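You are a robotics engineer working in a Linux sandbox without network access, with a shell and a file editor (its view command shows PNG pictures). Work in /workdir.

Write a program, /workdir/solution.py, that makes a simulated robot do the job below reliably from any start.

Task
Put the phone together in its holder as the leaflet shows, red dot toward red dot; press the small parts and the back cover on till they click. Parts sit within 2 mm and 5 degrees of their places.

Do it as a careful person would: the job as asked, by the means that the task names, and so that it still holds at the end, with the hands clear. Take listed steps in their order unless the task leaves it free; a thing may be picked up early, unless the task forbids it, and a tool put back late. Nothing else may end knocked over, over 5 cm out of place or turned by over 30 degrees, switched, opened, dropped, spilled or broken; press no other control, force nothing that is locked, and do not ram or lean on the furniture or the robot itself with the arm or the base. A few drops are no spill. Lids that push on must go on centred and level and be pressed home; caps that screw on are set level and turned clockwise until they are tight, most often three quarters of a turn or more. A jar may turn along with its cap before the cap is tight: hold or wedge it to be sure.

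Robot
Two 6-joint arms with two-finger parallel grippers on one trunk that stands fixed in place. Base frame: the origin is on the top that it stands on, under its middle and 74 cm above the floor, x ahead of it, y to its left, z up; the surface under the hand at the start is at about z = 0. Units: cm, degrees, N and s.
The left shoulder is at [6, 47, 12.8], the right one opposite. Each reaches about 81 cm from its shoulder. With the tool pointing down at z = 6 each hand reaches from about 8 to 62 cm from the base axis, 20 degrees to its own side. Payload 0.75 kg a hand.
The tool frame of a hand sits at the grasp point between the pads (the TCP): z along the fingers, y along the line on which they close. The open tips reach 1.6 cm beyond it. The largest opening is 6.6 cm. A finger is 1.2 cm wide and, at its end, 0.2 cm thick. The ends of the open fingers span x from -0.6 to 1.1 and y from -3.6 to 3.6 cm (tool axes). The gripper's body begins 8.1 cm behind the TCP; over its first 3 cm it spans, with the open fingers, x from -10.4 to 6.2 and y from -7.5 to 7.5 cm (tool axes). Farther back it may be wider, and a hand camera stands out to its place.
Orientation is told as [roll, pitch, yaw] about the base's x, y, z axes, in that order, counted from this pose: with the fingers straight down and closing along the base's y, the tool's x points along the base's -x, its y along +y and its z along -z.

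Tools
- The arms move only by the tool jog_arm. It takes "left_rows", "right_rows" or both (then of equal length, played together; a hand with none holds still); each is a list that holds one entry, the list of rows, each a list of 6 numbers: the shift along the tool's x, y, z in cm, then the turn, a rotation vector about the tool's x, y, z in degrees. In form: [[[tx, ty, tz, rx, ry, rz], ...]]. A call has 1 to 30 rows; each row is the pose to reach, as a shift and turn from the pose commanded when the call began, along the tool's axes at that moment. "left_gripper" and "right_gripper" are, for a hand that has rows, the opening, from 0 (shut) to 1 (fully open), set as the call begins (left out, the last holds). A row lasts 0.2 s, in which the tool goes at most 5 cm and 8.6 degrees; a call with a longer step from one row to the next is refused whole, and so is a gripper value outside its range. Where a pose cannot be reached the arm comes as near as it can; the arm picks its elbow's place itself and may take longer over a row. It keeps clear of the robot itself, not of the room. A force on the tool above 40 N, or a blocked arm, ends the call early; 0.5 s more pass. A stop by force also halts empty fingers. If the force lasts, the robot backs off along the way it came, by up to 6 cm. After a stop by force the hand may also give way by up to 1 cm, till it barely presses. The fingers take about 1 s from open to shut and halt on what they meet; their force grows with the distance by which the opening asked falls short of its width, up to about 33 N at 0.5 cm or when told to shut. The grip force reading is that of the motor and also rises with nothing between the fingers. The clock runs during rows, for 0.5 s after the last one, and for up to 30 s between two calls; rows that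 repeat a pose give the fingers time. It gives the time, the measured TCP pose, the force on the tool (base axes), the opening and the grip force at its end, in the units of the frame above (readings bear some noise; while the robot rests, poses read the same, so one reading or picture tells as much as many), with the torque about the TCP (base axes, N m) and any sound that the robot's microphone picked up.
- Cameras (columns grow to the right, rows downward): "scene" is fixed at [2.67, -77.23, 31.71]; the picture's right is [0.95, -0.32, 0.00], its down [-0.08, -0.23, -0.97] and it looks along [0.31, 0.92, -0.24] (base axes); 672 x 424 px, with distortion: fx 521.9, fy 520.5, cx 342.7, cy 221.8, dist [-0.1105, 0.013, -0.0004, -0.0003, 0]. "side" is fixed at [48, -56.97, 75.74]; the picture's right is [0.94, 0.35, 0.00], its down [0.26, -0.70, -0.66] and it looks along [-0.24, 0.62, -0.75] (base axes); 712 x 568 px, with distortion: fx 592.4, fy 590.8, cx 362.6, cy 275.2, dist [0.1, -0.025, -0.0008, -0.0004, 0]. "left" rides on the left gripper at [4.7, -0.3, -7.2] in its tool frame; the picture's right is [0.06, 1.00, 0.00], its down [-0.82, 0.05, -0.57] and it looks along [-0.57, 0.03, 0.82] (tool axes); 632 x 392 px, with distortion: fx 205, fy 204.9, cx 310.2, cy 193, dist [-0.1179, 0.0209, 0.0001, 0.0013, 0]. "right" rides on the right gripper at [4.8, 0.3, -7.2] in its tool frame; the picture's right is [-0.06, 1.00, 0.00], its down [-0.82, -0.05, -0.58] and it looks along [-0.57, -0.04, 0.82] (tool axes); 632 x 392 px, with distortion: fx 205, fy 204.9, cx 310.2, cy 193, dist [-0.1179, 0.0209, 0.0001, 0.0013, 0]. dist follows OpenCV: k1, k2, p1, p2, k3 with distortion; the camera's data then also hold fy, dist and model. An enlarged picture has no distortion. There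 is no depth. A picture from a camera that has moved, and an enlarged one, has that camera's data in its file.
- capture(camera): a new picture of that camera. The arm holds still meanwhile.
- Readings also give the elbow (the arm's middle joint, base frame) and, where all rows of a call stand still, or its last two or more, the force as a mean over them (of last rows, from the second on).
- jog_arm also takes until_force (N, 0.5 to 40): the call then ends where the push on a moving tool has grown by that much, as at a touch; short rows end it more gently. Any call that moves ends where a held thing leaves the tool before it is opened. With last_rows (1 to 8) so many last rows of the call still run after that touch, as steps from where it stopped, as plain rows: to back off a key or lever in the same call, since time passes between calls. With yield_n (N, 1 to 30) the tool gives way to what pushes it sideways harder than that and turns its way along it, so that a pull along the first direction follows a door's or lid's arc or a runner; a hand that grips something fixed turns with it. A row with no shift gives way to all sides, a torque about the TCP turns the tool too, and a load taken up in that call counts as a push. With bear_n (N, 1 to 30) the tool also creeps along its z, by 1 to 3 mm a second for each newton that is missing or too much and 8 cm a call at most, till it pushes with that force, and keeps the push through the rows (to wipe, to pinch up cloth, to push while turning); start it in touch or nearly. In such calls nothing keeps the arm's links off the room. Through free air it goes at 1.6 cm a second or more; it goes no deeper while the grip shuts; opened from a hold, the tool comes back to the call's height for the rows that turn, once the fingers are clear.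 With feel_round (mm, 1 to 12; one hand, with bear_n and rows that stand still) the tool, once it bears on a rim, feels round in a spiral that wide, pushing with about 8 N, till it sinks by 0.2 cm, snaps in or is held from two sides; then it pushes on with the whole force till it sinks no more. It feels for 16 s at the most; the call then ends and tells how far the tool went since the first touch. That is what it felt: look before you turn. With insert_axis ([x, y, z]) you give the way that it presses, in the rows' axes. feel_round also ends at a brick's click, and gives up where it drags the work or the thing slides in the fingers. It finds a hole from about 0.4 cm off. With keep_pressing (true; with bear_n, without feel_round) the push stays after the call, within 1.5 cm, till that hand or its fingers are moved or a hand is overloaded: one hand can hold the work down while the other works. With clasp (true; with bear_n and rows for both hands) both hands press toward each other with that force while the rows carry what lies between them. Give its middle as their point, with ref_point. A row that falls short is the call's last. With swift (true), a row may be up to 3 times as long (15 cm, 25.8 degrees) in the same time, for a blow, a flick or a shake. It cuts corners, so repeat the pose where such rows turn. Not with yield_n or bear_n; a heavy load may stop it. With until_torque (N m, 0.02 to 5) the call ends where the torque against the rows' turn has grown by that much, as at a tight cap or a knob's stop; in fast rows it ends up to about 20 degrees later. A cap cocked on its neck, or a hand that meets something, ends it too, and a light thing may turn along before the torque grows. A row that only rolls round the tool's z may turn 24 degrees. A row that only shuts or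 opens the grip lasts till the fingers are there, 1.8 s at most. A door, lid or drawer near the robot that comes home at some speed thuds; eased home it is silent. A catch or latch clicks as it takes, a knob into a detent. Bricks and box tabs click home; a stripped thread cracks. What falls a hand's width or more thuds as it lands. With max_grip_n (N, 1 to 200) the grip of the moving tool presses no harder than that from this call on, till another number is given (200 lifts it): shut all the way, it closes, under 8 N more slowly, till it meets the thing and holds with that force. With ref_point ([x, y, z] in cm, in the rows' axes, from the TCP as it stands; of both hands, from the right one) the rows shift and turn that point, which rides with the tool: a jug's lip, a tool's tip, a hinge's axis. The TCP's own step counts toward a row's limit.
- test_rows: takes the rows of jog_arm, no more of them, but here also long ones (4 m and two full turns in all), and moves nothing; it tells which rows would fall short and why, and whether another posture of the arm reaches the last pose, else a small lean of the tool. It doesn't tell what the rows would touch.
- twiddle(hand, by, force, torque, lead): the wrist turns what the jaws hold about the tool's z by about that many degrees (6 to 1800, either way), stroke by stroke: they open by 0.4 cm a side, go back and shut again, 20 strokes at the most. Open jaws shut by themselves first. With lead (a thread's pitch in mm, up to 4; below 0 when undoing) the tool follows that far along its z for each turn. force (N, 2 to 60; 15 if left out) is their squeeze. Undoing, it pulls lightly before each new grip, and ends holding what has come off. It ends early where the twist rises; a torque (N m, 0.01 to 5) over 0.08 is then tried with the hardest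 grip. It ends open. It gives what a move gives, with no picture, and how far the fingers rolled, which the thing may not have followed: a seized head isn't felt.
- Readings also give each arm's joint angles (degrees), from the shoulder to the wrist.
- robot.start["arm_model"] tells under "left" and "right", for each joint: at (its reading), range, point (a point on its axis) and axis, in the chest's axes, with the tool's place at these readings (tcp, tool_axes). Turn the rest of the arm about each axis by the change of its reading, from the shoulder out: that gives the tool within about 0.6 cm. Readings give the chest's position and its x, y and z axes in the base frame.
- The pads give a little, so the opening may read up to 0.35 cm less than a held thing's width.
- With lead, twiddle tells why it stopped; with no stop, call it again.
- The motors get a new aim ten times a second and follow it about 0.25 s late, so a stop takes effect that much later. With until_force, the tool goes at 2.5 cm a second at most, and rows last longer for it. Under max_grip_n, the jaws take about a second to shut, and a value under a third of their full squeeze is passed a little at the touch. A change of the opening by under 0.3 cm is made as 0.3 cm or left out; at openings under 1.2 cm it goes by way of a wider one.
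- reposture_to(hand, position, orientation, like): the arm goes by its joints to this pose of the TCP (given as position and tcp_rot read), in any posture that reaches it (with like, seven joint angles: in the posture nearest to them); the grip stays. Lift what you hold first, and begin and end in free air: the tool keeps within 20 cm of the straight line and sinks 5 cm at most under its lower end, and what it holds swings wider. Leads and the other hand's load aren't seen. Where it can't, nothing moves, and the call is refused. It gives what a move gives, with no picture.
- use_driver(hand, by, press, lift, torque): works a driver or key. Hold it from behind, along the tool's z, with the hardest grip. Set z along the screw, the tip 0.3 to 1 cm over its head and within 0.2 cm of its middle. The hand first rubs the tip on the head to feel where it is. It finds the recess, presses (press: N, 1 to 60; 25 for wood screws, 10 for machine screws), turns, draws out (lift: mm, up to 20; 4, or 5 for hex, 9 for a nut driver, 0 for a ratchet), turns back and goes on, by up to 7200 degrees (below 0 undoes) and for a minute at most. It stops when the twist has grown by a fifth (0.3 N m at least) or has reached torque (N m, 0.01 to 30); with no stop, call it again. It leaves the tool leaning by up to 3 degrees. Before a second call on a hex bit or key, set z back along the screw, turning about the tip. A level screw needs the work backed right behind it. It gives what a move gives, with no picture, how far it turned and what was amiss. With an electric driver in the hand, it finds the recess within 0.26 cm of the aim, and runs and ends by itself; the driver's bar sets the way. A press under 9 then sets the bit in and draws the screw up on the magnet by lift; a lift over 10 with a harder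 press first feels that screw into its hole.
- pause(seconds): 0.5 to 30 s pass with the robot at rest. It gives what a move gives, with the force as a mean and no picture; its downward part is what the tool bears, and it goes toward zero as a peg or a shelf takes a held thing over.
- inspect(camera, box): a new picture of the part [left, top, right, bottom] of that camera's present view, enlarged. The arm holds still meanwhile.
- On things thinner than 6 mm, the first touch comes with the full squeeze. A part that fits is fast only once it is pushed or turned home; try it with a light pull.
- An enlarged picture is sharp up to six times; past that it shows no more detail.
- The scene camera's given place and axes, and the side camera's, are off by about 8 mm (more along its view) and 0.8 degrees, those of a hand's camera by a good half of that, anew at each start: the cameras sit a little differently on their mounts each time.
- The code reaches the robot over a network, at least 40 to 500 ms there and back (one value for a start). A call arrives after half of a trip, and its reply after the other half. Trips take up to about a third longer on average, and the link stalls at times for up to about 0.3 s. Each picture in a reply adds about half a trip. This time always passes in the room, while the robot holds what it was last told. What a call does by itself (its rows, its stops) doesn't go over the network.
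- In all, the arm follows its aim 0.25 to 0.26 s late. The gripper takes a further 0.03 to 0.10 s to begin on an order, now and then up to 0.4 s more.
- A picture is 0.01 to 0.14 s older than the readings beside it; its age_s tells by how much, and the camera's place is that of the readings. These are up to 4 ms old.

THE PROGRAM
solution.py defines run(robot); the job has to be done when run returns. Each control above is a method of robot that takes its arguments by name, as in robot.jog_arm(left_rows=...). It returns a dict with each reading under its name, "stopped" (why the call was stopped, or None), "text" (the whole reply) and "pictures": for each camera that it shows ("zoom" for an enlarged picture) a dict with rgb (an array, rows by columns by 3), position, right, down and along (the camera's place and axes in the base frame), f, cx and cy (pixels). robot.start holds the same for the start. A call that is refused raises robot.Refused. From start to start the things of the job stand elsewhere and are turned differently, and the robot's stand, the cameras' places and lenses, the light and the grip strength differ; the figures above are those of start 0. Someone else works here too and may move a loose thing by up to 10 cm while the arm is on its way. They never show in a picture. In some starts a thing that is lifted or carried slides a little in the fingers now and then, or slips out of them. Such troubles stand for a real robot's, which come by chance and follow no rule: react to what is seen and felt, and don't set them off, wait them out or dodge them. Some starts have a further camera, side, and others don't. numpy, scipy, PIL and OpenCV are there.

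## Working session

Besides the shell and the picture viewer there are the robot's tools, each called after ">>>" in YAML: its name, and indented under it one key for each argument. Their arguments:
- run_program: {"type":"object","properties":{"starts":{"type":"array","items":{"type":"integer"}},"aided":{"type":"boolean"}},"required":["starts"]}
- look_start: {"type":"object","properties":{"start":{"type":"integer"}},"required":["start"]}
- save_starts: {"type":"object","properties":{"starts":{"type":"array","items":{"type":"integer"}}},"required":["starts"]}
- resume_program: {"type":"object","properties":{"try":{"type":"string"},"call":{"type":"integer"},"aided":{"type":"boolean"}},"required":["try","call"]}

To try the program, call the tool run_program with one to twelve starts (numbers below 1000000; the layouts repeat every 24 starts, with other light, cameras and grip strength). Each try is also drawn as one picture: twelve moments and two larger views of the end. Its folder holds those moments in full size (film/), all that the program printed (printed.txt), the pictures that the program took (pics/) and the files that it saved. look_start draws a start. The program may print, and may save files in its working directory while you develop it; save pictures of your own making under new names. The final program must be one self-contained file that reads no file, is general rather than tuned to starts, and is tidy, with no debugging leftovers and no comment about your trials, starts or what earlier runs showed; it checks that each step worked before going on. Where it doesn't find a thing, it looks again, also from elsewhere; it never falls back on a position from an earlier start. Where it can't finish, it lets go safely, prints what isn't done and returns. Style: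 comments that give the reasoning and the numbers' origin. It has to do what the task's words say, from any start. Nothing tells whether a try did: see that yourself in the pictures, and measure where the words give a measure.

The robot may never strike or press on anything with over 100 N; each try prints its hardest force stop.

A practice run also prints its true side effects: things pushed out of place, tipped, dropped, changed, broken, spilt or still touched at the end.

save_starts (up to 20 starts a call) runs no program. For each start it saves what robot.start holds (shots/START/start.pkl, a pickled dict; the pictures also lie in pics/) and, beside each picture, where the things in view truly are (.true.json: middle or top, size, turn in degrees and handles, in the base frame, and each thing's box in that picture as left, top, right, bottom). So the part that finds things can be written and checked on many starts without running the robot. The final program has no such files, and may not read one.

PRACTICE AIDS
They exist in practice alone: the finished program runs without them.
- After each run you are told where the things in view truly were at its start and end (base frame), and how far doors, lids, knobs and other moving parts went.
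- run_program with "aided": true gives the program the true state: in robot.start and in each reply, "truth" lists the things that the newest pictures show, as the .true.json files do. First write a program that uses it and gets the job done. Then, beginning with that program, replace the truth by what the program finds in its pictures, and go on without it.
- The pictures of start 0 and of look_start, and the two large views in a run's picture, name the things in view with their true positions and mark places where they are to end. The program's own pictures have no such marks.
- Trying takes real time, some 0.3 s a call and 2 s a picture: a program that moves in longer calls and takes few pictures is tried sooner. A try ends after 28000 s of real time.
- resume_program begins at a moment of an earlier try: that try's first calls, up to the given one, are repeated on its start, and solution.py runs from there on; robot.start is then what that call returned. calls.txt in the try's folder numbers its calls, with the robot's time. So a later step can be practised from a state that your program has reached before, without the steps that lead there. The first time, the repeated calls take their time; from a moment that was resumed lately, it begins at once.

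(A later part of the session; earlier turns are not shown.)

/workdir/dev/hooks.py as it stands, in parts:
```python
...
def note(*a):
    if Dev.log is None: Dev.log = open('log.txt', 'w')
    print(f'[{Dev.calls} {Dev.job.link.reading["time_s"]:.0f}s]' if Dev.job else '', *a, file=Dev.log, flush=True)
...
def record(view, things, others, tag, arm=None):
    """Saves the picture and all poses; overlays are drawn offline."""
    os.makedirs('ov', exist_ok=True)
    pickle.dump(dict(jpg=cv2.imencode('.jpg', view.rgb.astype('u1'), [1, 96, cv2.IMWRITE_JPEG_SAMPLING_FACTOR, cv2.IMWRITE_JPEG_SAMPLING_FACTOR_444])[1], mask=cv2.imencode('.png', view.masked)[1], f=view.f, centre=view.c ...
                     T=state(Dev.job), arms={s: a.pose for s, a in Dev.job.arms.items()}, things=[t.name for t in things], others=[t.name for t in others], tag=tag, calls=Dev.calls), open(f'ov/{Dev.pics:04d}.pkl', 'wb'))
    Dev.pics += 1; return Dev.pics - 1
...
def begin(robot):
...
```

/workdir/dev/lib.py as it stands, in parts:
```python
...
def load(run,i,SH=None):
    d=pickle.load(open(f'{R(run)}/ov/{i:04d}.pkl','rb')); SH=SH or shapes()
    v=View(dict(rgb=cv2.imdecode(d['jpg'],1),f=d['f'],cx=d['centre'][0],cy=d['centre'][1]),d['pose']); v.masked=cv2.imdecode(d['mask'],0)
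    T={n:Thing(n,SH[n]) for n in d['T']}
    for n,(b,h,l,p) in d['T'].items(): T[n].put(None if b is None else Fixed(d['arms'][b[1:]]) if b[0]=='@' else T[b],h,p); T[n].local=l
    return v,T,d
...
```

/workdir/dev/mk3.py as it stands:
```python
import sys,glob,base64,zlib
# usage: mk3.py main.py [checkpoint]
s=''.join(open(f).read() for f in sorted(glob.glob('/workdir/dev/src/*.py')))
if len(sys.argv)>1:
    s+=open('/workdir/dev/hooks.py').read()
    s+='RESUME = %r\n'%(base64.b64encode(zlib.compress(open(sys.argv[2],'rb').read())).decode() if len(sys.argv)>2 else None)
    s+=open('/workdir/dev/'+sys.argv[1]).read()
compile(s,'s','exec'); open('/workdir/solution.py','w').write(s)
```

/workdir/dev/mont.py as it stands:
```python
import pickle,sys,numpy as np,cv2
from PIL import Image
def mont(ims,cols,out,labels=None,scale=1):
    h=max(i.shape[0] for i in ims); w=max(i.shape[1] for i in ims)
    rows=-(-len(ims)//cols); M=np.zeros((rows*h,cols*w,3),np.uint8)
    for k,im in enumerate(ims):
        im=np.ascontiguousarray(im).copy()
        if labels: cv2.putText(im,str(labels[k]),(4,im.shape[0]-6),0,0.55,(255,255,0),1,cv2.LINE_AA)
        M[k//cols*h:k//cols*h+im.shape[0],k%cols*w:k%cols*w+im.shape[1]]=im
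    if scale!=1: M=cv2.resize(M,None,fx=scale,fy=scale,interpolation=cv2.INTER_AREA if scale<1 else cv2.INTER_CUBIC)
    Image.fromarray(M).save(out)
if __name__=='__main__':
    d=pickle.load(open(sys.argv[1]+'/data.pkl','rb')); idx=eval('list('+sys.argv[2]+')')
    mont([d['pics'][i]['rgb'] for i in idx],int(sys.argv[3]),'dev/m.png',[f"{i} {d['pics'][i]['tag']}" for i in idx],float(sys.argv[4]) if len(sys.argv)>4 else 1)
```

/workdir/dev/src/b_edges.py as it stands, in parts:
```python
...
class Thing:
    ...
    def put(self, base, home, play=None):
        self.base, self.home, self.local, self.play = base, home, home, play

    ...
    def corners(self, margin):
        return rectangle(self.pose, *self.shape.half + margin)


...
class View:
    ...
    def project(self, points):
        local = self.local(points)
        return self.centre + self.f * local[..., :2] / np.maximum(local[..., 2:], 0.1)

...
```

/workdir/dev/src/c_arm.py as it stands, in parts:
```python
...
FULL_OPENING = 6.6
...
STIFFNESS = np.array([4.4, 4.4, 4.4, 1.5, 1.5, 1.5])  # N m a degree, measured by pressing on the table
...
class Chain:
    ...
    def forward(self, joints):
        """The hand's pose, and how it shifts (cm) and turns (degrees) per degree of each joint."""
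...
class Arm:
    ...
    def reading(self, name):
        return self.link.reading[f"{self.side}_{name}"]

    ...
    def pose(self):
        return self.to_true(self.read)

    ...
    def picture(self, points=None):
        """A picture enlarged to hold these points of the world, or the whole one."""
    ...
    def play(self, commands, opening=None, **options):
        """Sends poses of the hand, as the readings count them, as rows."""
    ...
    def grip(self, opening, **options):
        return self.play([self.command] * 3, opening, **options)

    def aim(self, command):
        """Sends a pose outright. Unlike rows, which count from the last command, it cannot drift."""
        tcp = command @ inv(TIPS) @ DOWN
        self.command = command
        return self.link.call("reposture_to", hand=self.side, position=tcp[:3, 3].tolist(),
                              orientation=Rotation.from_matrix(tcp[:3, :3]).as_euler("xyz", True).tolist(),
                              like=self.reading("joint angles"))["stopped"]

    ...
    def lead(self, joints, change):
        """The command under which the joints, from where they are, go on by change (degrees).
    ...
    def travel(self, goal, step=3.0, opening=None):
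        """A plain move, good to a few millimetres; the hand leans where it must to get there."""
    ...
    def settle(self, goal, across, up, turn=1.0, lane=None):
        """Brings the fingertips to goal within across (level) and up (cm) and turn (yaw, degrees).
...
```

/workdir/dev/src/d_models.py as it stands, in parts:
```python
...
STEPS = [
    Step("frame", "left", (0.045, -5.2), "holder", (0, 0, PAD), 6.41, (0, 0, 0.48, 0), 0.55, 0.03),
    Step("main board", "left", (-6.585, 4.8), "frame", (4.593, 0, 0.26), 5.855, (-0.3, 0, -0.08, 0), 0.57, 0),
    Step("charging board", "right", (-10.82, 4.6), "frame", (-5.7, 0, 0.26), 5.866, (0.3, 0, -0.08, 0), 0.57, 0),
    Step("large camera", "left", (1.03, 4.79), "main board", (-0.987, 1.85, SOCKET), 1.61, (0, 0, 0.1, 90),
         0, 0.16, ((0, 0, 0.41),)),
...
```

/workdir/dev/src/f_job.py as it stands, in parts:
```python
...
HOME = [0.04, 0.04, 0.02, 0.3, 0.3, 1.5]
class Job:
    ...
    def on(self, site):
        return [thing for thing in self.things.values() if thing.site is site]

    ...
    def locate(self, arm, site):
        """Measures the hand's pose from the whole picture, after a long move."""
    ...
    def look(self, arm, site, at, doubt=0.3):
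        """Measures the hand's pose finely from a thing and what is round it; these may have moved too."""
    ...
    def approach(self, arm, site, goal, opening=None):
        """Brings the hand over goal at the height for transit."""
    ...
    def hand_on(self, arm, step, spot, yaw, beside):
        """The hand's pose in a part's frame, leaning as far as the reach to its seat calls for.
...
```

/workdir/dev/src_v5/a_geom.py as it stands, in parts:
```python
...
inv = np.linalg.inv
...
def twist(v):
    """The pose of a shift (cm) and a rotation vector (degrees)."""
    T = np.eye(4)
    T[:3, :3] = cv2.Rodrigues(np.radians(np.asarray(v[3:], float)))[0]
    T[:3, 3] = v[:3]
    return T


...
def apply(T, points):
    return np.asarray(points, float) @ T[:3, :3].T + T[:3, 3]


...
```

```bash
cd /workdir; cat runs/067_start0/log.txt | grep -v -E "trace|look|locate" | cut -c1-200; cat runs/067_start0/printed.txt
```

```text
[1090 1773s]   grip (0,) {'max_grip_n': 15} 0.0 17.5
[1093 1776s]   settle True 3 calls [0.1  0.15] {} z 3.44 miss [ 0.06  0.05 -0.11] [-0.1 -0.  -0.1] F [3.5, 9.0, -0.3]
[1097 1788s]   settle True 4 calls [0.07 0.08] {'lane': 0.1} z 3.04 miss [-0.03 -0.06  0.02] [0.1 0.1 0.2] F [-1.3, -3.6, 0.6]
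[1098 1788s] shot free 6 [29.15 10.22  3.07] [-1.3, -3.6, 0.6]
[1099 1788s] shot free 7 [29.15 10.22  3.07] [-1.3, -3.6, 0.6]
[1100 1790s]   f 1 [-0.88  0.26  0.79] [1.0, 2.8, 3.4] None
[1101 1791s]   f 2 [-0.85  0.25  0.72] [2.3, 5.7, 5.7] None
[1102 1793s]   f 3 [-0.86  0.25  0.71] [2.9, 4.3, 7.9] None
[1103 1794s]   f 4 [-0.86  0.25  0.71] [0.6, 1.6, 6.5] None
[1105 1795s] shot f4 8 [29.15 10.2   2.86] [0.4, 2.7, 7.4]
[1106 1795s] shot f4 9 [29.15 10.2   2.86] [0.4, 2.7, 7.4]
[1107 1797s]   f 6 [-0.84  0.24  0.71] [0.5, 1.0, 7.9] None
[1108 1798s]   f 8 [-0.84  0.24  0.7 ] [1.4, 5.1, 10.7] None
[1109 1800s]   f 11 [-0.84  0.24  0.7 ] [1.0, 2.8, 12.5] None
[1110 1801s]   f 15 [-0.84  0.24  0.69] [2.2, 4.1, 16.8] None
[1112 1802s] shot f15 10 [29.14 10.19  2.84] [2.0, 3.8, 16.4]
[1113 1802s] shot f15 11 [29.14 10.19  2.84] [2.0, 3.8, 16.4]
[1114 1804s]   f 20 [-0.84  0.24  0.68] [0.1, 2.1, 20.1] None
[1115 1806s]   f 25 [-0.84  0.24  0.67] [-0.5, -0.2, 23.5] None
[1116 1807s]   f 30 [-0.87  0.24  0.66] [1.6, 3.4, 32.6] None
[1117 1808s]   f 35 [-0.86  0.23  0.65] [-4.7, -6.5, 32.2] None
[1119 1809s] shot f35 12 [29.13 10.2   2.79] [-3.9, -6.7, 32.6]
[1120 1809s] shot f35 13 [29.13 10.2   2.79] [-3.9, -6.7, 32.6]
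[1121 1811s]   f 38 [-0.86  0.23  0.64] [-2.7, -3.4, 36.5] None
[1123 1818s]   grip (6.6,) {} 6.57 0.0
[1125 1819s] shot after 14 [29.24 10.21  5.03] [1.0, 2.1, -1.0]
[1126 1819s] shot after 15 [29.24 10.21  5.03] [1.0, 2.1, -1.0]
[1134 1831s]   grip (0,) {'max_grip_n': 15} 0.0 13.8
[1136 1833s]   settle True 2 calls [0.1  0.15] {} z 3.23 miss [-0.07 -0.02 -0.03] [-0.2  0.1  0.1] F [-2.4, -4.8, 0.0]
[1143 1854s]   settle True 7 calls [0.07 0.08] {'lane': 0.1} z 2.83 miss [-0.03 -0.    0.  ] [ 0.2 -0.  -0.1] F [1.1, 3.3, 1.7]
[1145 1855s] shot free 18 [27.6  10.21  2.8 ] [0.4, 0.2, 1.5]
[1146 1855s] shot free 19 [27.6  10.21  2.8 ] [0.4, 0.2, 1.5]
[1147 1857s]   f 1 [-0.96 -1.3   0.62] [2.3, 5.0, 7.7] None
[1148 1858s]   f 2 [-0.96 -1.3   0.62] [0.2, -0.3, 4.8] None
[1149 1859s]   f 3 [-0.89 -1.35  0.63] [-1.6, -3.3, 4.2] None
[1150 1861s]   f 4 [-0.89 -1.35  0.62] [1.0, 2.6, 6.8] None
[1152 1862s] shot f4 20 [27.56 10.18  2.74] [0.6, 1.8, 7.9]
[1153 1862s] shot f4 21 [27.56 10.18  2.74] [0.6, 1.8, 7.9]
[1154 1864s]   f 6 [-0.89 -1.35  0.61] [-1.4, -4.2, 6.5] None
[1155 1865s]   f 8 [-0.89 -1.36  0.6 ] [-2.1, -4.5, 8.2] None
[1156 1866s]   f 11 [-0.89 -1.36  0.59] [-2.4, -3.2, 12.2] None
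[1157 1868s]   f 15 [-0.88 -1.36  0.58] [-0.6, 0.6, 15.5] None
[1159 1869s] shot f15 22 [27.55 10.17  2.71] [-1.1, -0.5, 16.5]
[1160 1869s] shot f15 23 [27.55 10.17  2.71] [-1.1, -0.5, 16.5]
[1161 1871s]   f 20 [-0.88 -1.35  0.57] [2.3, 6.1, 22.5] None
[1162 1872s]   f 25 [-0.88 -1.35  0.56] [-0.9, -0.3, 24.8] None
[1163 1874s]   f 30 [-0.88 -1.36  0.55] [0.2, 4.0, 31.0] None
[1164 1875s]   f 35 [-0.87 -1.36  0.54] [-3.6, -5.4, 31.0] None
[1166 1876s] shot f35 24 [27.54 10.16  2.67] [-2.8, -6.7, 32.8]
[1167 1876s] shot f35 25 [27.54 10.16  2.67] [-2.8, -6.7, 32.8]
[1168 1878s]   f 38 [-0.88 -1.37  0.53] [1.4, 4.8, 38.5] None
[1170 1885s]   grip (6.6,) {} 6.61 0.0
[1172 1886s] shot after 26 [27.65 10.43  4.74] [3.6, 7.8, -0.7]
[1173 1886s] shot after 27 [27.65 10.43  4.74] [3.6, 7.8, -0.7]
```

```bash
cd /workdir/dev; python3 - <<'E'
from lib import *
from mont import mont
ims=[]
for k in (0,1):
  for i in (6,8,10,12,14):
    v,T,d=load('067',i+k); im=(255*(v.rgb/255)**.6).astype('u1'); p=v.project(apply(T['connector strip'].pose,[4.06*(1-2*k),0,-.15])).astype(int)
    im=np.pad(im,((100,100),(100,100),(0,0))); ims.append(im[p[1]+100-90:p[1]+190,p[0]+100-75:p[0]+175])
mont(ims,5,'m.png',None,2.4)
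E
```

```text
(no output)
```

View /workdir/dev/m.png

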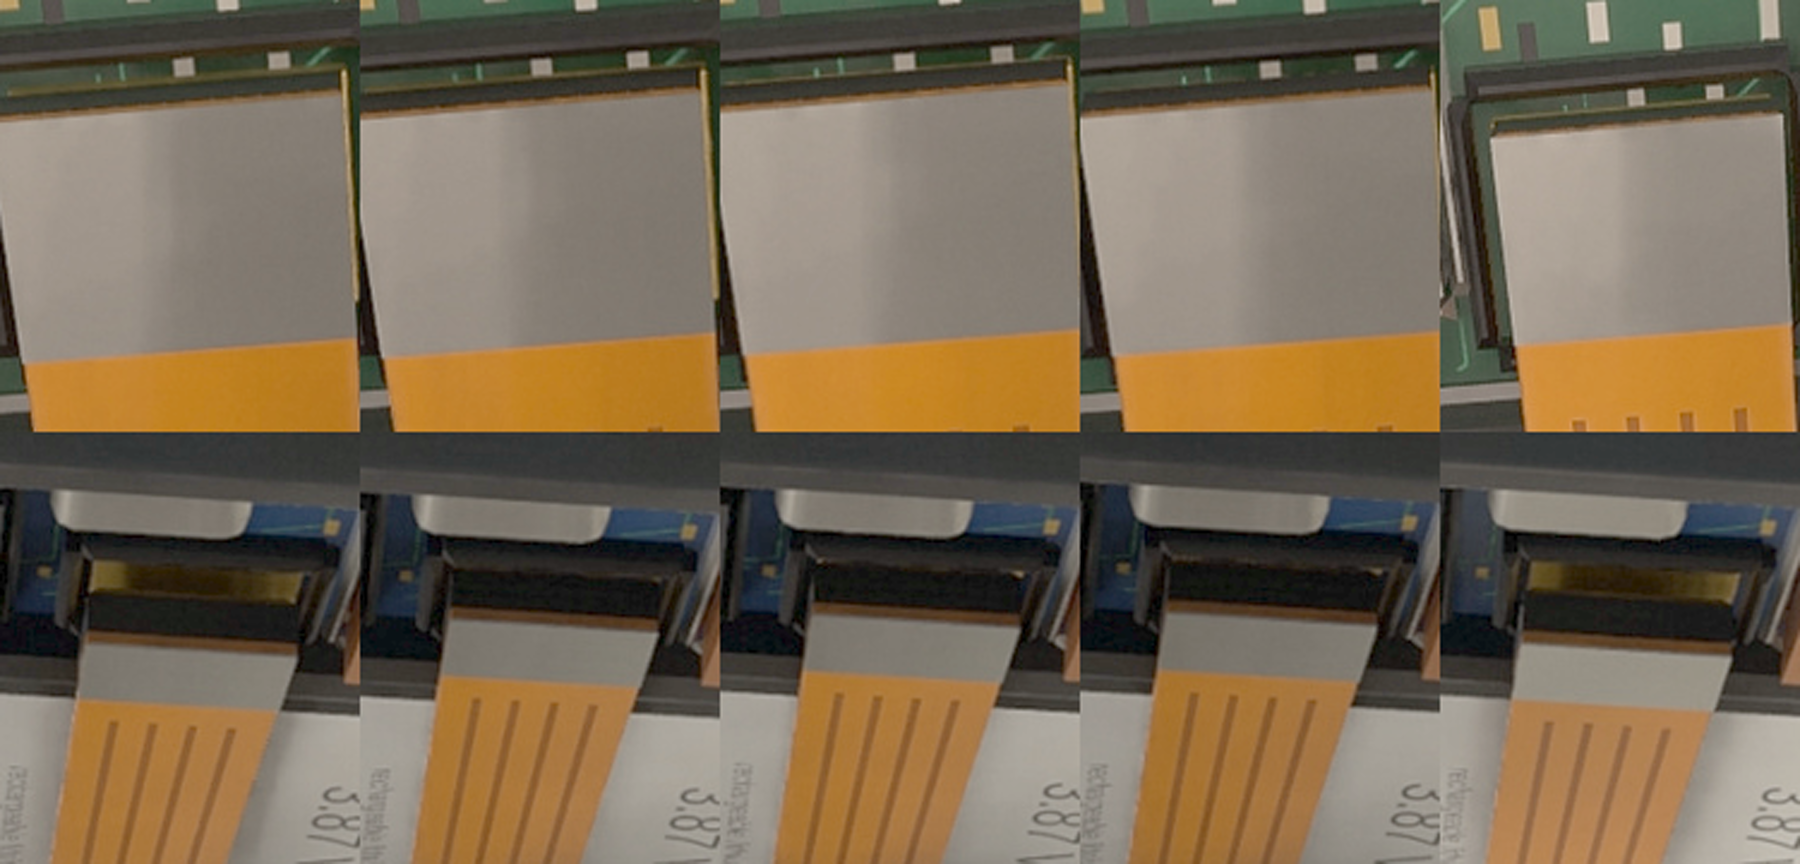

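```bash
cd /workdir/dev; cat > r2.py <<'E'
def run(robot):
    job=begin(robot); h=job.holder; F=job.things['frame'].pose; part=job.things['connector strip']; step=STEPS[9]
    a,b=job.arms['right'],job.arms['left']
    part.put(job.things['frame'],pose(-1.03,0.276,0.79),HOME)
    job.approach(b,h,F@pose(-4.06,0,4,0),FULL_OPENING)
    for turn,dx,z,lean in ((0,1,3,10),(40,1,3,15),(70,2,3,25),(70,4,3,35),(70,6,2.5,40)):
        b.travel(part.pose@pose(-1,0,0,turn)@pose(-dx,0,z)@twist([0,0,0,0,-lean,0]),1.5); job.locate(b,h)
    job.look(b,h,part)
    def shots(tag):
        for arm in (a,b): note('shot',tag,record(arm.picture(part.corners(0.6)),job.on(h),[],tag),a.pose[:3,3],a.reading('contact_force'))
    for spot in ((0,0,0.025),(4.06,0,0.025),(2,0,0.025)):
        hand=job.hand_on(a,step,spot,0,0)
        a.travel(pose(z=3)@part.pose@hand,2); a.aim(a.command); job.locate(a,h); a.travel(pose(z=1.2)@part.pose@hand,1); job.look(a,h,part)
        goal=part.pose@hand; a.grip(0,max_grip_n=15); a.settle(pose(z=0.5)@goal,0.1,0.15); a.settle(pose(z=0.1)@goal,0.07,0.08,lane=0.1)
        shots('free'); joints=a.joints; share=-np.degrees(a.chain.forward(joints)[1][2])/100/STIFFNESS
        for f in (0.5,1,2,4,8,15,25,35):
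            st=a.play([a.chain.forward(a.lead(joints,f*share))[0]]*3)
            low=apply(inv(F)@a.pose,[[.6,0,0],[-.6,0,0]]); note('  f',f,low[low[:,2].argmin()].round(3),a.reading('contact_force'),st)
            if f in (1,4,15,35): shots('f%d'%f)
            if st: break
        a.travel(pose(z=2)@goal,0.7); a.grip(FULL_OPENING); shots('after')
E
python3 mk3.py r2.py ../runs/064_start0/cp_1067.pkl
```

```text
(no output)
```

>>> resume_program:
  try: "064_start0"
  call: 1067

```text
start 0: the program ran to its end; ended at 1942 s after 151 calls; force stops 0; side effects: none; picture: runs/068_start0/film.png
truly, at the start (base frame, cm): phone frame middle [28.1, 29.3, 1.8], turned -79.0 degrees; main board middle [36.6, 37.7, 1.5], turned -79.0 degrees; charging board middle [33.8, -10.2, 1.6], turned -84.0 degrees; phone battery middle [25.6, -30.5, 1.6], turned -84.0 degrees; large camera middle [38.1, 30.3, 1.6], turned -79.0 degrees; small camera middle [39.1, 24.8, 1.6], turned -79.0 degrees; loudspeaker middle [32.0, -15.8, 1.6], turned -84.0 degrees; vibration motor middle [36.8, -15.3, 1.6], turned -84.0 degrees; board shield middle [37.8, -25.9, 1.4], turned -84.0 degrees; connector strip middle [33.0, -26.3, 1.3], turned -84.0 degrees; back cover middle [24.2, -16.8, 1.5], turned -84.0 degrees; blue parts board middle [30.3, -21.4, 0.7], turned -84.0 degrees; blue parts board middle [33.2, 30.4, 0.7], turned -79.0 degrees; leaflet middle [62.0, 4.0, 13.3], turned -87.0 degrees
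truly, at the end (base frame, cm): phone frame middle [28.9, 8.5, 2.4], turned -90.0 degrees; main board middle [28.8, 3.8, 2.4], turned -90.0 degrees; charging board middle [28.9, 14.1, 2.4], turned -90.0 degrees; phone battery middle [28.9, 9.5, 2.5], turned -90.0 degrees; large camera middle [30.7, 4.8, 2.6], turned -88.0 degrees; small camera middle [30.7, 2.9, 2.6], turned -90.0 degrees; loudspeaker middle [27.4, 14.0, 2.5], turned -90.0 degrees; vibration motor middle [30.5, 14.0, 2.5], turned -90.0 degrees; board shield middle [27.2, 4.2, 2.5], turned -90.0 degrees; connector strip middle [29.1, 9.5, 2.7], turned -91.0 degrees; back cover middle [24.1, -16.8, 1.5], turned -85.0 degrees; blue parts board middle [33.2, 30.4, 0.7], turned -79.0 degrees; blue parts board middle [30.2, -21.5, 0.7], turned -85.0 degrees; leaflet middle [62.0, 4.0, 13.3], turned -87.0 degrees
```

```bash
cd /workdir; cat runs/068_start0/log.txt | grep -v -E "trace|look|settle" | cut -c1-130; cat runs/068_start0/printed.txt
```

```text
[1074 1747s]   locate left holder True 0 share 0.80 shift [ 0.09  0.25 -0.58] turn [ 2.13 -3.82 -2.99]
[1077 1751s]   locate left holder True 1 share 0.78 shift [-0.02  0.01 -0.39] turn [ 2.05 -4.45 -3.32]
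[1080 1755s]   locate left holder True 2 share 0.77 shift [-0.06 -0.46 -0.07] turn [ 2.02 -3.93 -3.57]
[1083 1758s]   locate left holder True 3 share 0.76 shift [-0.27 -0.87  0.1 ] turn [ 2.05 -3.58 -3.87]
[1086 1762s]   locate left holder True 4 share 0.49 shift [-0.4  -1.11  0.11] turn [ 2.12 -3.42 -4.01]
[1092 1772s]   locate right holder True 6 share 0.76 shift [-0.01  0.34 -0.15] turn [-0.75 -0.95  2.96]
[1096 1780s]   grip (0,) {'max_grip_n': 15} 0.0 17.1
[1108 1808s] shot free 8 [29.22 10.25  2.97] [0.3, 1.9, 1.1]
[1109 1808s] shot free 9 [29.22 10.25  2.97] [0.3, 1.9, 1.1]
[1110 1810s]   f 0.5 [-0.84  0.27  0.74] [-2.6, -4.4, 2.4] None
[1111 1811s]   f 1 [-0.93  0.3   0.68] [1.5, 4.8, 5.5] None
[1113 1812s] shot f1 10 [29.21 10.29  2.84] [2.2, 5.9, 5.7]
[1114 1812s] shot f1 11 [29.21 10.29  2.84] [2.2, 5.9, 5.7]
[1115 1814s]   f 2 [-0.94  0.31  0.68] [3.0, 5.4, 6.8] None
[1116 1815s]   f 4 [-0.94  0.32  0.67] [3.1, 6.4, 7.8] None
[1118 1817s] shot f4 12 [29.21 10.28  2.83] [2.3, 6.6, 8.6]
[1119 1817s] shot f4 13 [29.21 10.28  2.83] [2.3, 6.6, 8.6]
[1120 1818s]   f 8 [-0.87  0.29  0.67] [0.2, 0.5, 9.5] None
[1121 1820s]   f 15 [-0.87  0.29  0.65] [2.0, 3.8, 17.4] None
[1123 1821s] shot f15 14 [29.19 10.22  2.8 ] [1.6, 3.1, 17.3]
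[1124 1821s] shot f15 15 [29.19 10.22  2.8 ] [1.6, 3.1, 17.3]
[1125 1823s]   f 25 [-0.88  0.29  0.65] [0.7, 2.8, 26.4] None
[1126 1824s]   f 35 [-0.88  0.29  0.63] [1.0, 3.8, 35.2] None
[1128 1826s] shot f35 16 [29.2  10.23  2.78] [0.7, 1.7, 34.2]
[1129 1826s] shot f35 17 [29.2  10.23  2.78] [0.7, 1.7, 34.2]
[1131 1833s]   grip (6.6,) {} 6.57 0.0
[1133 1834s] shot after 18 [29.25 10.21  4.73] [3.0, 2.9, -0.8]
[1134 1834s] shot after 19 [29.25 10.21  4.73] [3.0, 2.9, -0.8]
[1138 1839s]   locate right holder True 20 share 0.77 shift [ 0.22  0.31 -0.07] turn [-0.7  -0.67  2.88]
[1142 1847s]   grip (0,) {'max_grip_n': 15} 0.0 13.6
[1151 1865s] shot free 22 [29.27  6.04  2.98] [-0.5, -1.0, 0.2]
[1152 1865s] shot free 23 [29.27  6.04  2.98] [-0.5, -1.0, 0.2]
[1153 1867s]   f 0.5 [3.33 0.21 0.9 ] [0.3, -1.2, 1.0] None
[1154 1869s]   f 1 [3.34 0.2  0.76] [0.8, 2.0, 0.5] None
[1156 1870s] shot f1 24 [29.25  6.02  2.79] [0.6, 1.0, 2.5]
[1157 1870s] shot f1 25 [29.25  6.02  2.79] [0.6, 1.0, 2.5]
[1158 1872s]   f 2 [3.41 0.13 0.75] [-2.9, -6.6, 2.6] None
[1159 1873s]   f 4 [3.38 0.13 0.72] [0.3, 0.8, 4.7] None
[1161 1874s] shot f4 26 [29.2   5.97  2.75] [1.3, 0.7, 5.4]
[1162 1874s] shot f4 27 [29.2   5.97  2.75] [1.3, 0.7, 5.4]
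[1163 1876s]   f 8 [3.4  0.14 0.71] [-1.3, -2.7, 6.0] None
[1164 1878s]   f 15 [3.42 0.15 0.68] [2.1, 3.4, 17.5] None
[1166 1879s] shot f15 28 [29.22  5.94  2.72] [1.9, 2.4, 16.8]
[1167 1879s] shot f15 29 [29.22  5.94  2.72] [1.9, 2.4, 16.8]
[1168 1881s]   f 25 [3.42 0.17 0.67] [-2.5, -3.7, 22.7] None
[1169 1882s]   f 35 [3.43 0.17 0.66] [-2.6, -4.9, 29.4] None
[1171 1883s] shot f35 30 [29.23  5.93  2.68] [-3.2, -5.3, 30.8]
[1172 1883s] shot f35 31 [29.23  5.93  2.68] [-3.2, -5.3, 30.8]
[1174 1890s]   grip (6.6,) {} 6.61 0.1
[1176 1891s] shot after 32 [29.41  6.25  4.76] [3.4, 6.5, 0.1]
[1177 1891s] shot after 33 [29.41  6.25  4.76] [3.4, 6.5, 0.1]
[1181 1895s]   locate right holder True 34 share 0.79 shift [ 0.09  0.35 -0.11] turn [-0.7  -0.96  3.02]
[1185 1904s]   grip (0,) {'max_grip_n': 15} 0.0 18.1
[1192 1915s] shot free 36 [29.15  8.13  2.99] [-1.7, -3.7, 0.6]
[1193 1915s] shot free 37 [29.15  8.13  2.99] [-1.7, -3.7, 0.6]
[1194 1917s]   f 0.5 [1.31 0.09 0.8 ] [-3.6, -4.9, 0.0] None
[1195 1918s]   f 1 [1.24 0.16 0.81] [-1.6, -1.3, 1.8] None
[1197 1920s] shot f1 38 [29.16  8.12  2.89] [0.5, -0.4, 2.4]
[1198 1920s] shot f1 39 [29.16  8.12  2.89] [0.5, -0.4, 2.4]
[1199 1922s]   f 2 [1.3  0.15 0.76] [-1.3, -1.9, 3.1] None
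[1200 1923s]   f 4 [1.28 0.17 0.71] [1.4, 4.3, 9.5] None
[1202 1924s] shot f4 40 [29.17  8.08  2.8 ] [2.1, 4.9, 8.7]
[1203 1924s] shot f4 41 [29.17  8.08  2.8 ] [2.1, 4.9, 8.7]
[1204 1926s]   f 8 [1.26 0.14 0.69] [0.9, 2.9, 12.4] None
[1205 1928s]   f 15 [1.27 0.13 0.68] [-0.6, -3.6, 15.9] None
[1207 1929s] shot f15 42 [29.13  8.08  2.77] [-1.3, -3.3, 15.3]
[1208 1929s] shot f15 43 [29.13  8.08  2.77] [-1.3, -3.3, 15.3]
[1209 1931s]   f 25 [1.27 0.14 0.66] [2.2, 5.6, 28.5] None
[1210 1932s]   f 35 [1.28 0.14 0.65] [0.1, 0.7, 34.2] None
[1212 1933s] shot f35 44 [29.13  8.07  2.73] [-0.3, 0.3, 34.7]
[1213 1933s] shot f35 45 [29.13  8.07  2.73] [-0.3, 0.3, 34.7]
[1215 1940s]   grip (6.6,) {} 6.61 0.0
[1217 1941s] shot after 46 [29.19  8.37  4.95] [2.9, 7.7, 0.7]
[1218 1941s] shot after 47 [29.19  8.37  4.95] [2.9, 7.7, 0.7]
```

```bash
cd /workdir; ls; ls dev dev/src; wc -l dev/src/*.py dev/*.py; ls runs | tail -20
```

```text
dev
pics
runs
shots
solution.py
start0
dev:
a10.py
a11.py
a12.py
a13.py
a14.py
a15.py
a16.py
a17.py
a18.py
a19.py
a2.py
a20.py
a3.py
a3b.py
a4.py
a5.py
a6.py
a7.py
a8.py
a9.py
an.py
an2.py
an3.py
an4.py
b1.py
ba.py
cal_f.py
cal_m.py
cal_tab.py
e1.py
e10.py
e11.py
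e12.py
e13.py
e14.py
e15.py
e16.py
e17.py
e18.py
e19.py
e2.py
e20.py
e3.py
e4.py
e5.py
e6.py
e7.py
e8.py
e9.py
hooks.py
k.py
kin.py
layouts.pkl
leaf.png
lg.sh
lib.py
lib0.py
m.png
m0.py
m0.txt
m1.png
m1.py
mk.sh
mk2.sh
mk3.py
mont.py
mont_left0.png
mont_left1.png
mont_right0.png
mont_right1.png
mont_scene0.png
mont_scene1.png
mont_side0.png
mont_side1.png
mounts.pkl
ov.py
params.json
plot.py
poses.pkl
r1.py
r2.py
rect.py
src
src_v3
src_v5
sum.py
t1.py
t2.py
t3.py
t4.py
t5.py
t6.py
v1.py
v2.py
v3.py
z.py

dev/src:
a_geom.py
b_edges.py
c_arm.py
d_models.py
e_find.py
f_job.py
    55 dev/src/a_geom.py
   243 dev/src/b_edges.py
   350 dev/src/c_arm.py
   122 dev/src/d_models.py
    27 dev/src/e_find.py
   242 dev/src/f_job.py
     9 dev/a10.py
    14 dev/a11.py
    10 dev/a12.py
     6 dev/a13.py
     8 dev/a14.py
     7 dev/a15.py
    18 dev/a16.py
     6 dev/a17.py
    12 dev/a18.py
     7 dev/a19.py
    14 dev/a2.py
    10 dev/a20.py
     7 dev/a3.py
     9 dev/a3b.py
    22 dev/a4.py
     9 dev/a5.py
    14 dev/a6.py
     9 dev/a7.py
    17 dev/a8.py
    15 dev/a9.py
     9 dev/an.py
    18 dev/an2.py
    11 dev/an3.py
    11 dev/an4.py
    19 dev/b1.py
   100 dev/ba.py
    62 dev/cal_f.py
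   108 dev/cal_m.py
    46 dev/cal_tab.py
    27 dev/e1.py
    13 dev/e10.py
    32 dev/e11.py
    14 dev/e12.py
    37 dev/e13.py
    17 dev/e14.py
    16 dev/e15.py
    34 dev/e16.py
    33 dev/e17.py
    12 dev/e18.py
    49 dev/e19.py
    30 dev/e2.py
    58 dev/e20.py
    30 dev/e3.py
    23 dev/e4.py
    19 dev/e5.py
    15 dev/e6.py
    21 dev/e7.py
    33 dev/e8.py
    16 dev/e9.py
    84 dev/hooks.py
    11 dev/k.py
    23 dev/kin.py
    23 dev/lib.py
    44 dev/lib0.py
     9 dev/m0.py
    11 dev/m1.py
     8 dev/mk3.py
    14 dev/mont.py
     7 dev/ov.py
    17 dev/plot.py
    15 dev/r1.py
    21 dev/r2.py
    25 dev/rect.py
     3 dev/sum.py
    17 dev/t1.py
    24 dev/t2.py
    24 dev/t3.py
     8 dev/t4.py
    27 dev/t5.py
    18 dev/t6.py
     9 dev/v1.py
     8 dev/v2.py
     7 dev/v3.py
     8 dev/z.py
  2640 total
049_start0
050_start0
051_start0
052_start0
053_start0
054_start0
055_start0
056_start0
057_start0
058_start0
059_start0
060_start0
061_start0
062_start0
063_start0
064_start0
065_start0
066_start0
067_start0
068_start0
```

```bash
cd /workdir/dev; cat src/a_geom.py src/d_models.py
```

```text
import copy
from dataclasses import dataclass

import cv2
import numpy as np
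from scipy.spatial.transform import Rotation

inv = np.linalg.inv


# ---------------------------------------------------------------- poses (4 x 4, cm, degrees)

def pose(x=0.0, y=0.0, z=0.0, yaw=0.0):
    """A level pose."""
    return twist([x, y, z, 0, 0, yaw])


def twist(v):
    """The pose of a shift (cm) and a rotation vector (degrees)."""
    T = np.eye(4)
    T[:3, :3] = cv2.Rodrigues(np.radians(np.asarray(v[3:], float)))[0]
    T[:3, 3] = v[:3]
    return T


def untwist(T):
    return np.r_[T[:3, 3], Rotation.from_matrix(T[:3, :3]).as_rotvec(degrees=True)]


def frame_of(position, axes):
    """A pose from a place and three axes, which the readings give rounded."""
    T = np.eye(4)
    T[:3, :3] = Rotation.from_matrix(np.array(axes, float).T).as_matrix()
    T[:3, 3] = position
    return T


def apply(T, points):
    return np.asarray(points, float) @ T[:3, :3].T + T[:3, 3]


def yaw_of(T):
    return np.degrees(np.arctan2(T[1, 0], T[0, 0]))


def tilt_of(T):
    return np.degrees(np.arccos(min(1.0, abs(T[2, 2]))))


def wrap(angle, period=360):
    return (angle + period / 2) % period - period / 2


# A hand with its fingers straight down and closing along y.
DOWN = np.diag([-1.0, 1.0, -1.0, 1.0])


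# ---------------------------------------------------------------- the things

# All measures (cm) come from fitting these outlines to hand camera pictures from all sides. A
# part's x points to the red dot once it is in the phone, and its z = 0 is the face it rests on.
SIGNS = (1, -1)
PAD, PEDESTAL = 2.0, 1.4  # heights over the table: the holder's pad, the parts on their boards
FLOOR, WALL = 0.2, 0.78  # heights in the frame
PCB, FENCE = 0.065, 0.12  # a circuit board's thickness, and its sockets' height over it


def circle(x, y, diameter, z, contrast, step=0.1):
    return Outline(x, y, diameter, diameter, diameter / 2, z, contrast, step)


def block(length, width, height, *marks):
    """A small box with marks on its top. Its sides mirror what is round it, so they are left out."""
    return Shape([Outline(0, 0, length, width, 0, height, ANY, min(0.2, width / 12)), *marks],
                 [(0, 0, length, width, 0, height)])


def socket(x, y, length, width, contrast):
    return [Outline(x, y, length + 0.16, width + 0.16, 0.12, (PCB, PCB + FENCE), contrast, 0.12, False),
            Outline(x, y, length, width, 0.05, (PCB + 0.11, PCB), -contrast, 0.12, False)]


def board(length, width):
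    return Shape([Outline(0, 0, length, width, 0.85, (0.19, 0.4), BLUE, 0.4)])


STOPS = ([(i * 4.79, j * 3.53, 1.8, 0.615) for i in SIGNS for j in SIGNS]
         + [(i * 7.325, 0, 0.615, 3.6) for i in SIGNS])
HOLDER = Shape([Outline(0, 0, 15.32, 7.73, 0.1, (0.87, PAD), BLUE, 0.25, False),
                Outline(0, 0, 19.11, 10.33, 0.6, (0, 0.79), BLUE, 0.4, False),
                circle(8.626, 0, 1.28, 0.87, RED, 0.15),
                *[circle(i * 8.677, j * 4.285, 0.32, 1.0, DARK, 0.1) for i in SIGNS for j in SIGNS],
                *[Outline(x, y, a, b, 0, 2.337, ANY, 0.15, False) for x, y, a, b in STOPS],
                *[Outline(x, y, a - 0.4, b - 0.4, 0, 2.543, LIGHT, 0.15, False) for x, y, a, b in STOPS]],
               [(0, 0, 15.3, 7.7, 0.87, PAD), *[(x, y, a - 0.1, b - 0.1, PAD, 2.337) for x, y, a, b in STOPS]])

SHAPES = {
    "frame": Shape([Outline(0, 0, 14.03, 6.41, 0.95, (0.1, WALL), ANY, 0.2),
                    Outline(0, 0, 13.58, 5.955, 0.735, (WALL, FLOOR), LIGHT, 0.2),
                    Outline(-1.105, 0, 5.0, 4.2, 0, 0.213, DARK, 0.2),
                    circle(4.606, 0, 1.29, 0.213, RED, 0.15),
                    *[Outline(x, 0, 0.2, 5.6, 0, (FLOOR, 0.54), DARK, 0.2, False) for x in (-4.512, 2.3)]],
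                   [(0, 0, 13.4, 5.8, 0, FLOOR), *[(0, i * 3.09, 12.4, 0.22, 0, WALL) for i in SIGNS],
                    *[(i * 6.9, 0, 0.22, 4.8, 0, WALL) for i in SIGNS],
                    *[(x, 0, 0.16, 5.9, 0, 0.5) for x in (-4.512, 2.3)]]),
    "main board": Shape([Outline(0, 0, 4.29, 5.855, 0.7, (0.02, PCB), ANY, 0.15, False),
                         Outline(-0.945, -1.655, 1.3, 1.3, 0, 0.234, DARK),
                         Outline(0.354, -1.356, 0.9, 0.9, 0, 0.234, DARK),
                         Outline(-0.349, -1.597, 3.01, 2.0, 0, (PCB, 0.125), RED, 0.15),
                         Outline(-1.63, 0.296, 0.607, 1.01, 0, 0.135, WARM),
                         *socket(-0.987, 1.85, 1.673, 1.673, RED), *socket(0.914, 1.85, 1.372, 1.372, RED)],
                        [(0, 0, 4.29, 5.855, 0, PCB)]),
    "charging board": Shape([Outline(0, 0, 2.07, 5.866, 0.65, (0.02, PCB), ANY, 0.12, False),
                             Outline(0.545, 0.295, 0.607, 1.01, 0, 0.13, WARM),
                             Outline(-0.66, 0, 0.696, 0.886, 0.1, 0.27, WARM, 0.1, False),
                             *socket(0.07, 1.603, 1.665, 1.07, WARM), *socket(0.07, -1.435, 1.665, 1.572, DARK)],
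                            [(0, 0, 2.07, 5.866, 0, PCB)]),
    "large camera": block(1.61, 1.61, 0.313, circle(0, 0, 1.206, (0.313, 0.412), DARK)),
    "small camera": block(1.31, 1.31, 0.313, circle(0, 0, 0.981, (0.313, 0.412), DARK)),
    "shield": block(3.2, 2.2, 0.093, *[circle(0.46 * (i - 2.5), 0.6 * j, 0.13, 0.093, DARK, 0.12)
                                       for i in range(6) for j in (-1, 0, 1)]),
    "vibration motor": block(1.61, 1.01, 0.3, Outline(0, 0, 1.01, 0.606, 0.164, 0.3, -RED)),
    "loudspeaker": block(1.61, 1.51, 0.33, Outline(0, 0, 1.156, 1.057, 0.22, 0.33, LIGHT)),
    "battery": block(6.53, 5.874, 0.361, Outline(2.96, 0, 0.61, 5.874, 0, 0.361, WARM, 0.2),
                     Outline(1.654, 2.3, 1.5, 1.2, 0.42, 0.361, GREEN)),
    "connector strip": Shape([Outline(0, 0, 7.51, 1.01, 0, 0.025, WARM, 0.15),
                              *[Outline(i * 4.06, 0, 0.614, 1.01, 0, 0.038, ANY) for i in SIGNS]],
                             [(0, 0, 8.73, 1.01, -0.02, 0.025)]),
    "back cover": Shape([Outline(0, 0, 14.0, 6.385, 0.935, 0.075, ANY, 0.2),
                         circle(3.606, 1.85, 1.607, 0.22, LIGHT), circle(3.606, 1.85, 1.13, 0.22, DARK),
                         circle(5.507, 1.85, 1.306, 0.22, LIGHT), circle(5.507, 1.85, 0.917, 0.22, DARK)],
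                        [(0, 0, 14.0, 4.8, 0, 0.075), (0, 0, 12.4, 6.385, 0, 0.075),
                         (0, 0, 13.5, 5.9, 0, 0.075)]),
}

BOARDS = {"left": (21, 20), "right": (27, 20)}


@dataclass
class Step:
    """What there is to know about one part."""

    name: str
    board: str  # the board it lies on, and so the arm that fetches it
    slot: tuple  # its place on that board
    seat: str  # what it goes into
    place: tuple  # its place in that
    width: float  # across the fingers
    grip: tuple  # where the fingertips take it: x, y, z, yaw in its own frame
    ledge: float  # how high over its place the fingertips must stay when they let go
    drop: float  # how high over its place it is let go at the least
    presses: tuple = ()  # where it is pressed till it clicks: x, y, z in its own frame
    squeeze: float = 15  # N


# The leaflet's order.
SOCKET = 0.155
STEPS = [
    Step("frame", "left", (0.045, -5.2), "holder", (0, 0, PAD), 6.41, (0, 0, 0.48, 0), 0.55, 0.03),
    Step("main board", "left", (-6.585, 4.8), "frame", (4.593, 0, 0.26), 5.855, (-0.3, 0, -0.08, 0), 0.57, 0),
    Step("charging board", "right", (-10.82, 4.6), "frame", (-5.7, 0, 0.26), 5.866, (0.3, 0, -0.08, 0), 0.57, 0),
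    Step("large camera", "left", (1.03, 4.79), "main board", (-0.987, 1.85, SOCKET), 1.61, (0, 0, 0.1, 90),
         0, 0.16, ((0, 0, 0.41),)),
    Step("small camera", "left", (6.63, 4.79), "main board", (0.914, 1.85, SOCKET), 1.31, (0, 0, 0.1, 0),
         0, 0.16, ((0, 0, 0.41),)),
    Step("shield", "right", (5.2, 7.0), "main board", (-0.349, -1.597, 0.28), 3.2, (0, 0, -0.15, 90),
         0, 0.18, ((0, 0, 0.09),)),
    Step("vibration motor", "right", (-5.4, 7.0), "charging board", (0.07, 1.603, SOCKET), 1.01, (0, 0, 0.08, 0),
         0, 0.16, ((0, 0, 0.3),)),
    Step("loudspeaker", "right", (-5.4, 2.2), "charging board", (0.07, -1.435, SOCKET), 1.51, (0, 0, 0.1, 0),
         0, 0.16, ((0, 0, 0.33),)),
    Step("battery", "right", (8.607, -5.615), "frame", (-1.106, 0, 0.26), 5.874, (0, 0, 0.17, 0), 0.57, 0),
    Step("connector strip", "right", (5.2, 2.2), "frame", (-1.093, 0.295, 0.66), 1.01, (0, 0, -0.42, 0),
         0.03, 0.16, ((0, 0, 0.025),)),
    Step("back cover", "right", (-5.2, -5.62), "frame", (0, 0, WALL + 0.06), 6.39, (0, 0, -0.22, 0),
         0.02, 0.16, ((0, 0, 0.075),)),
]
```

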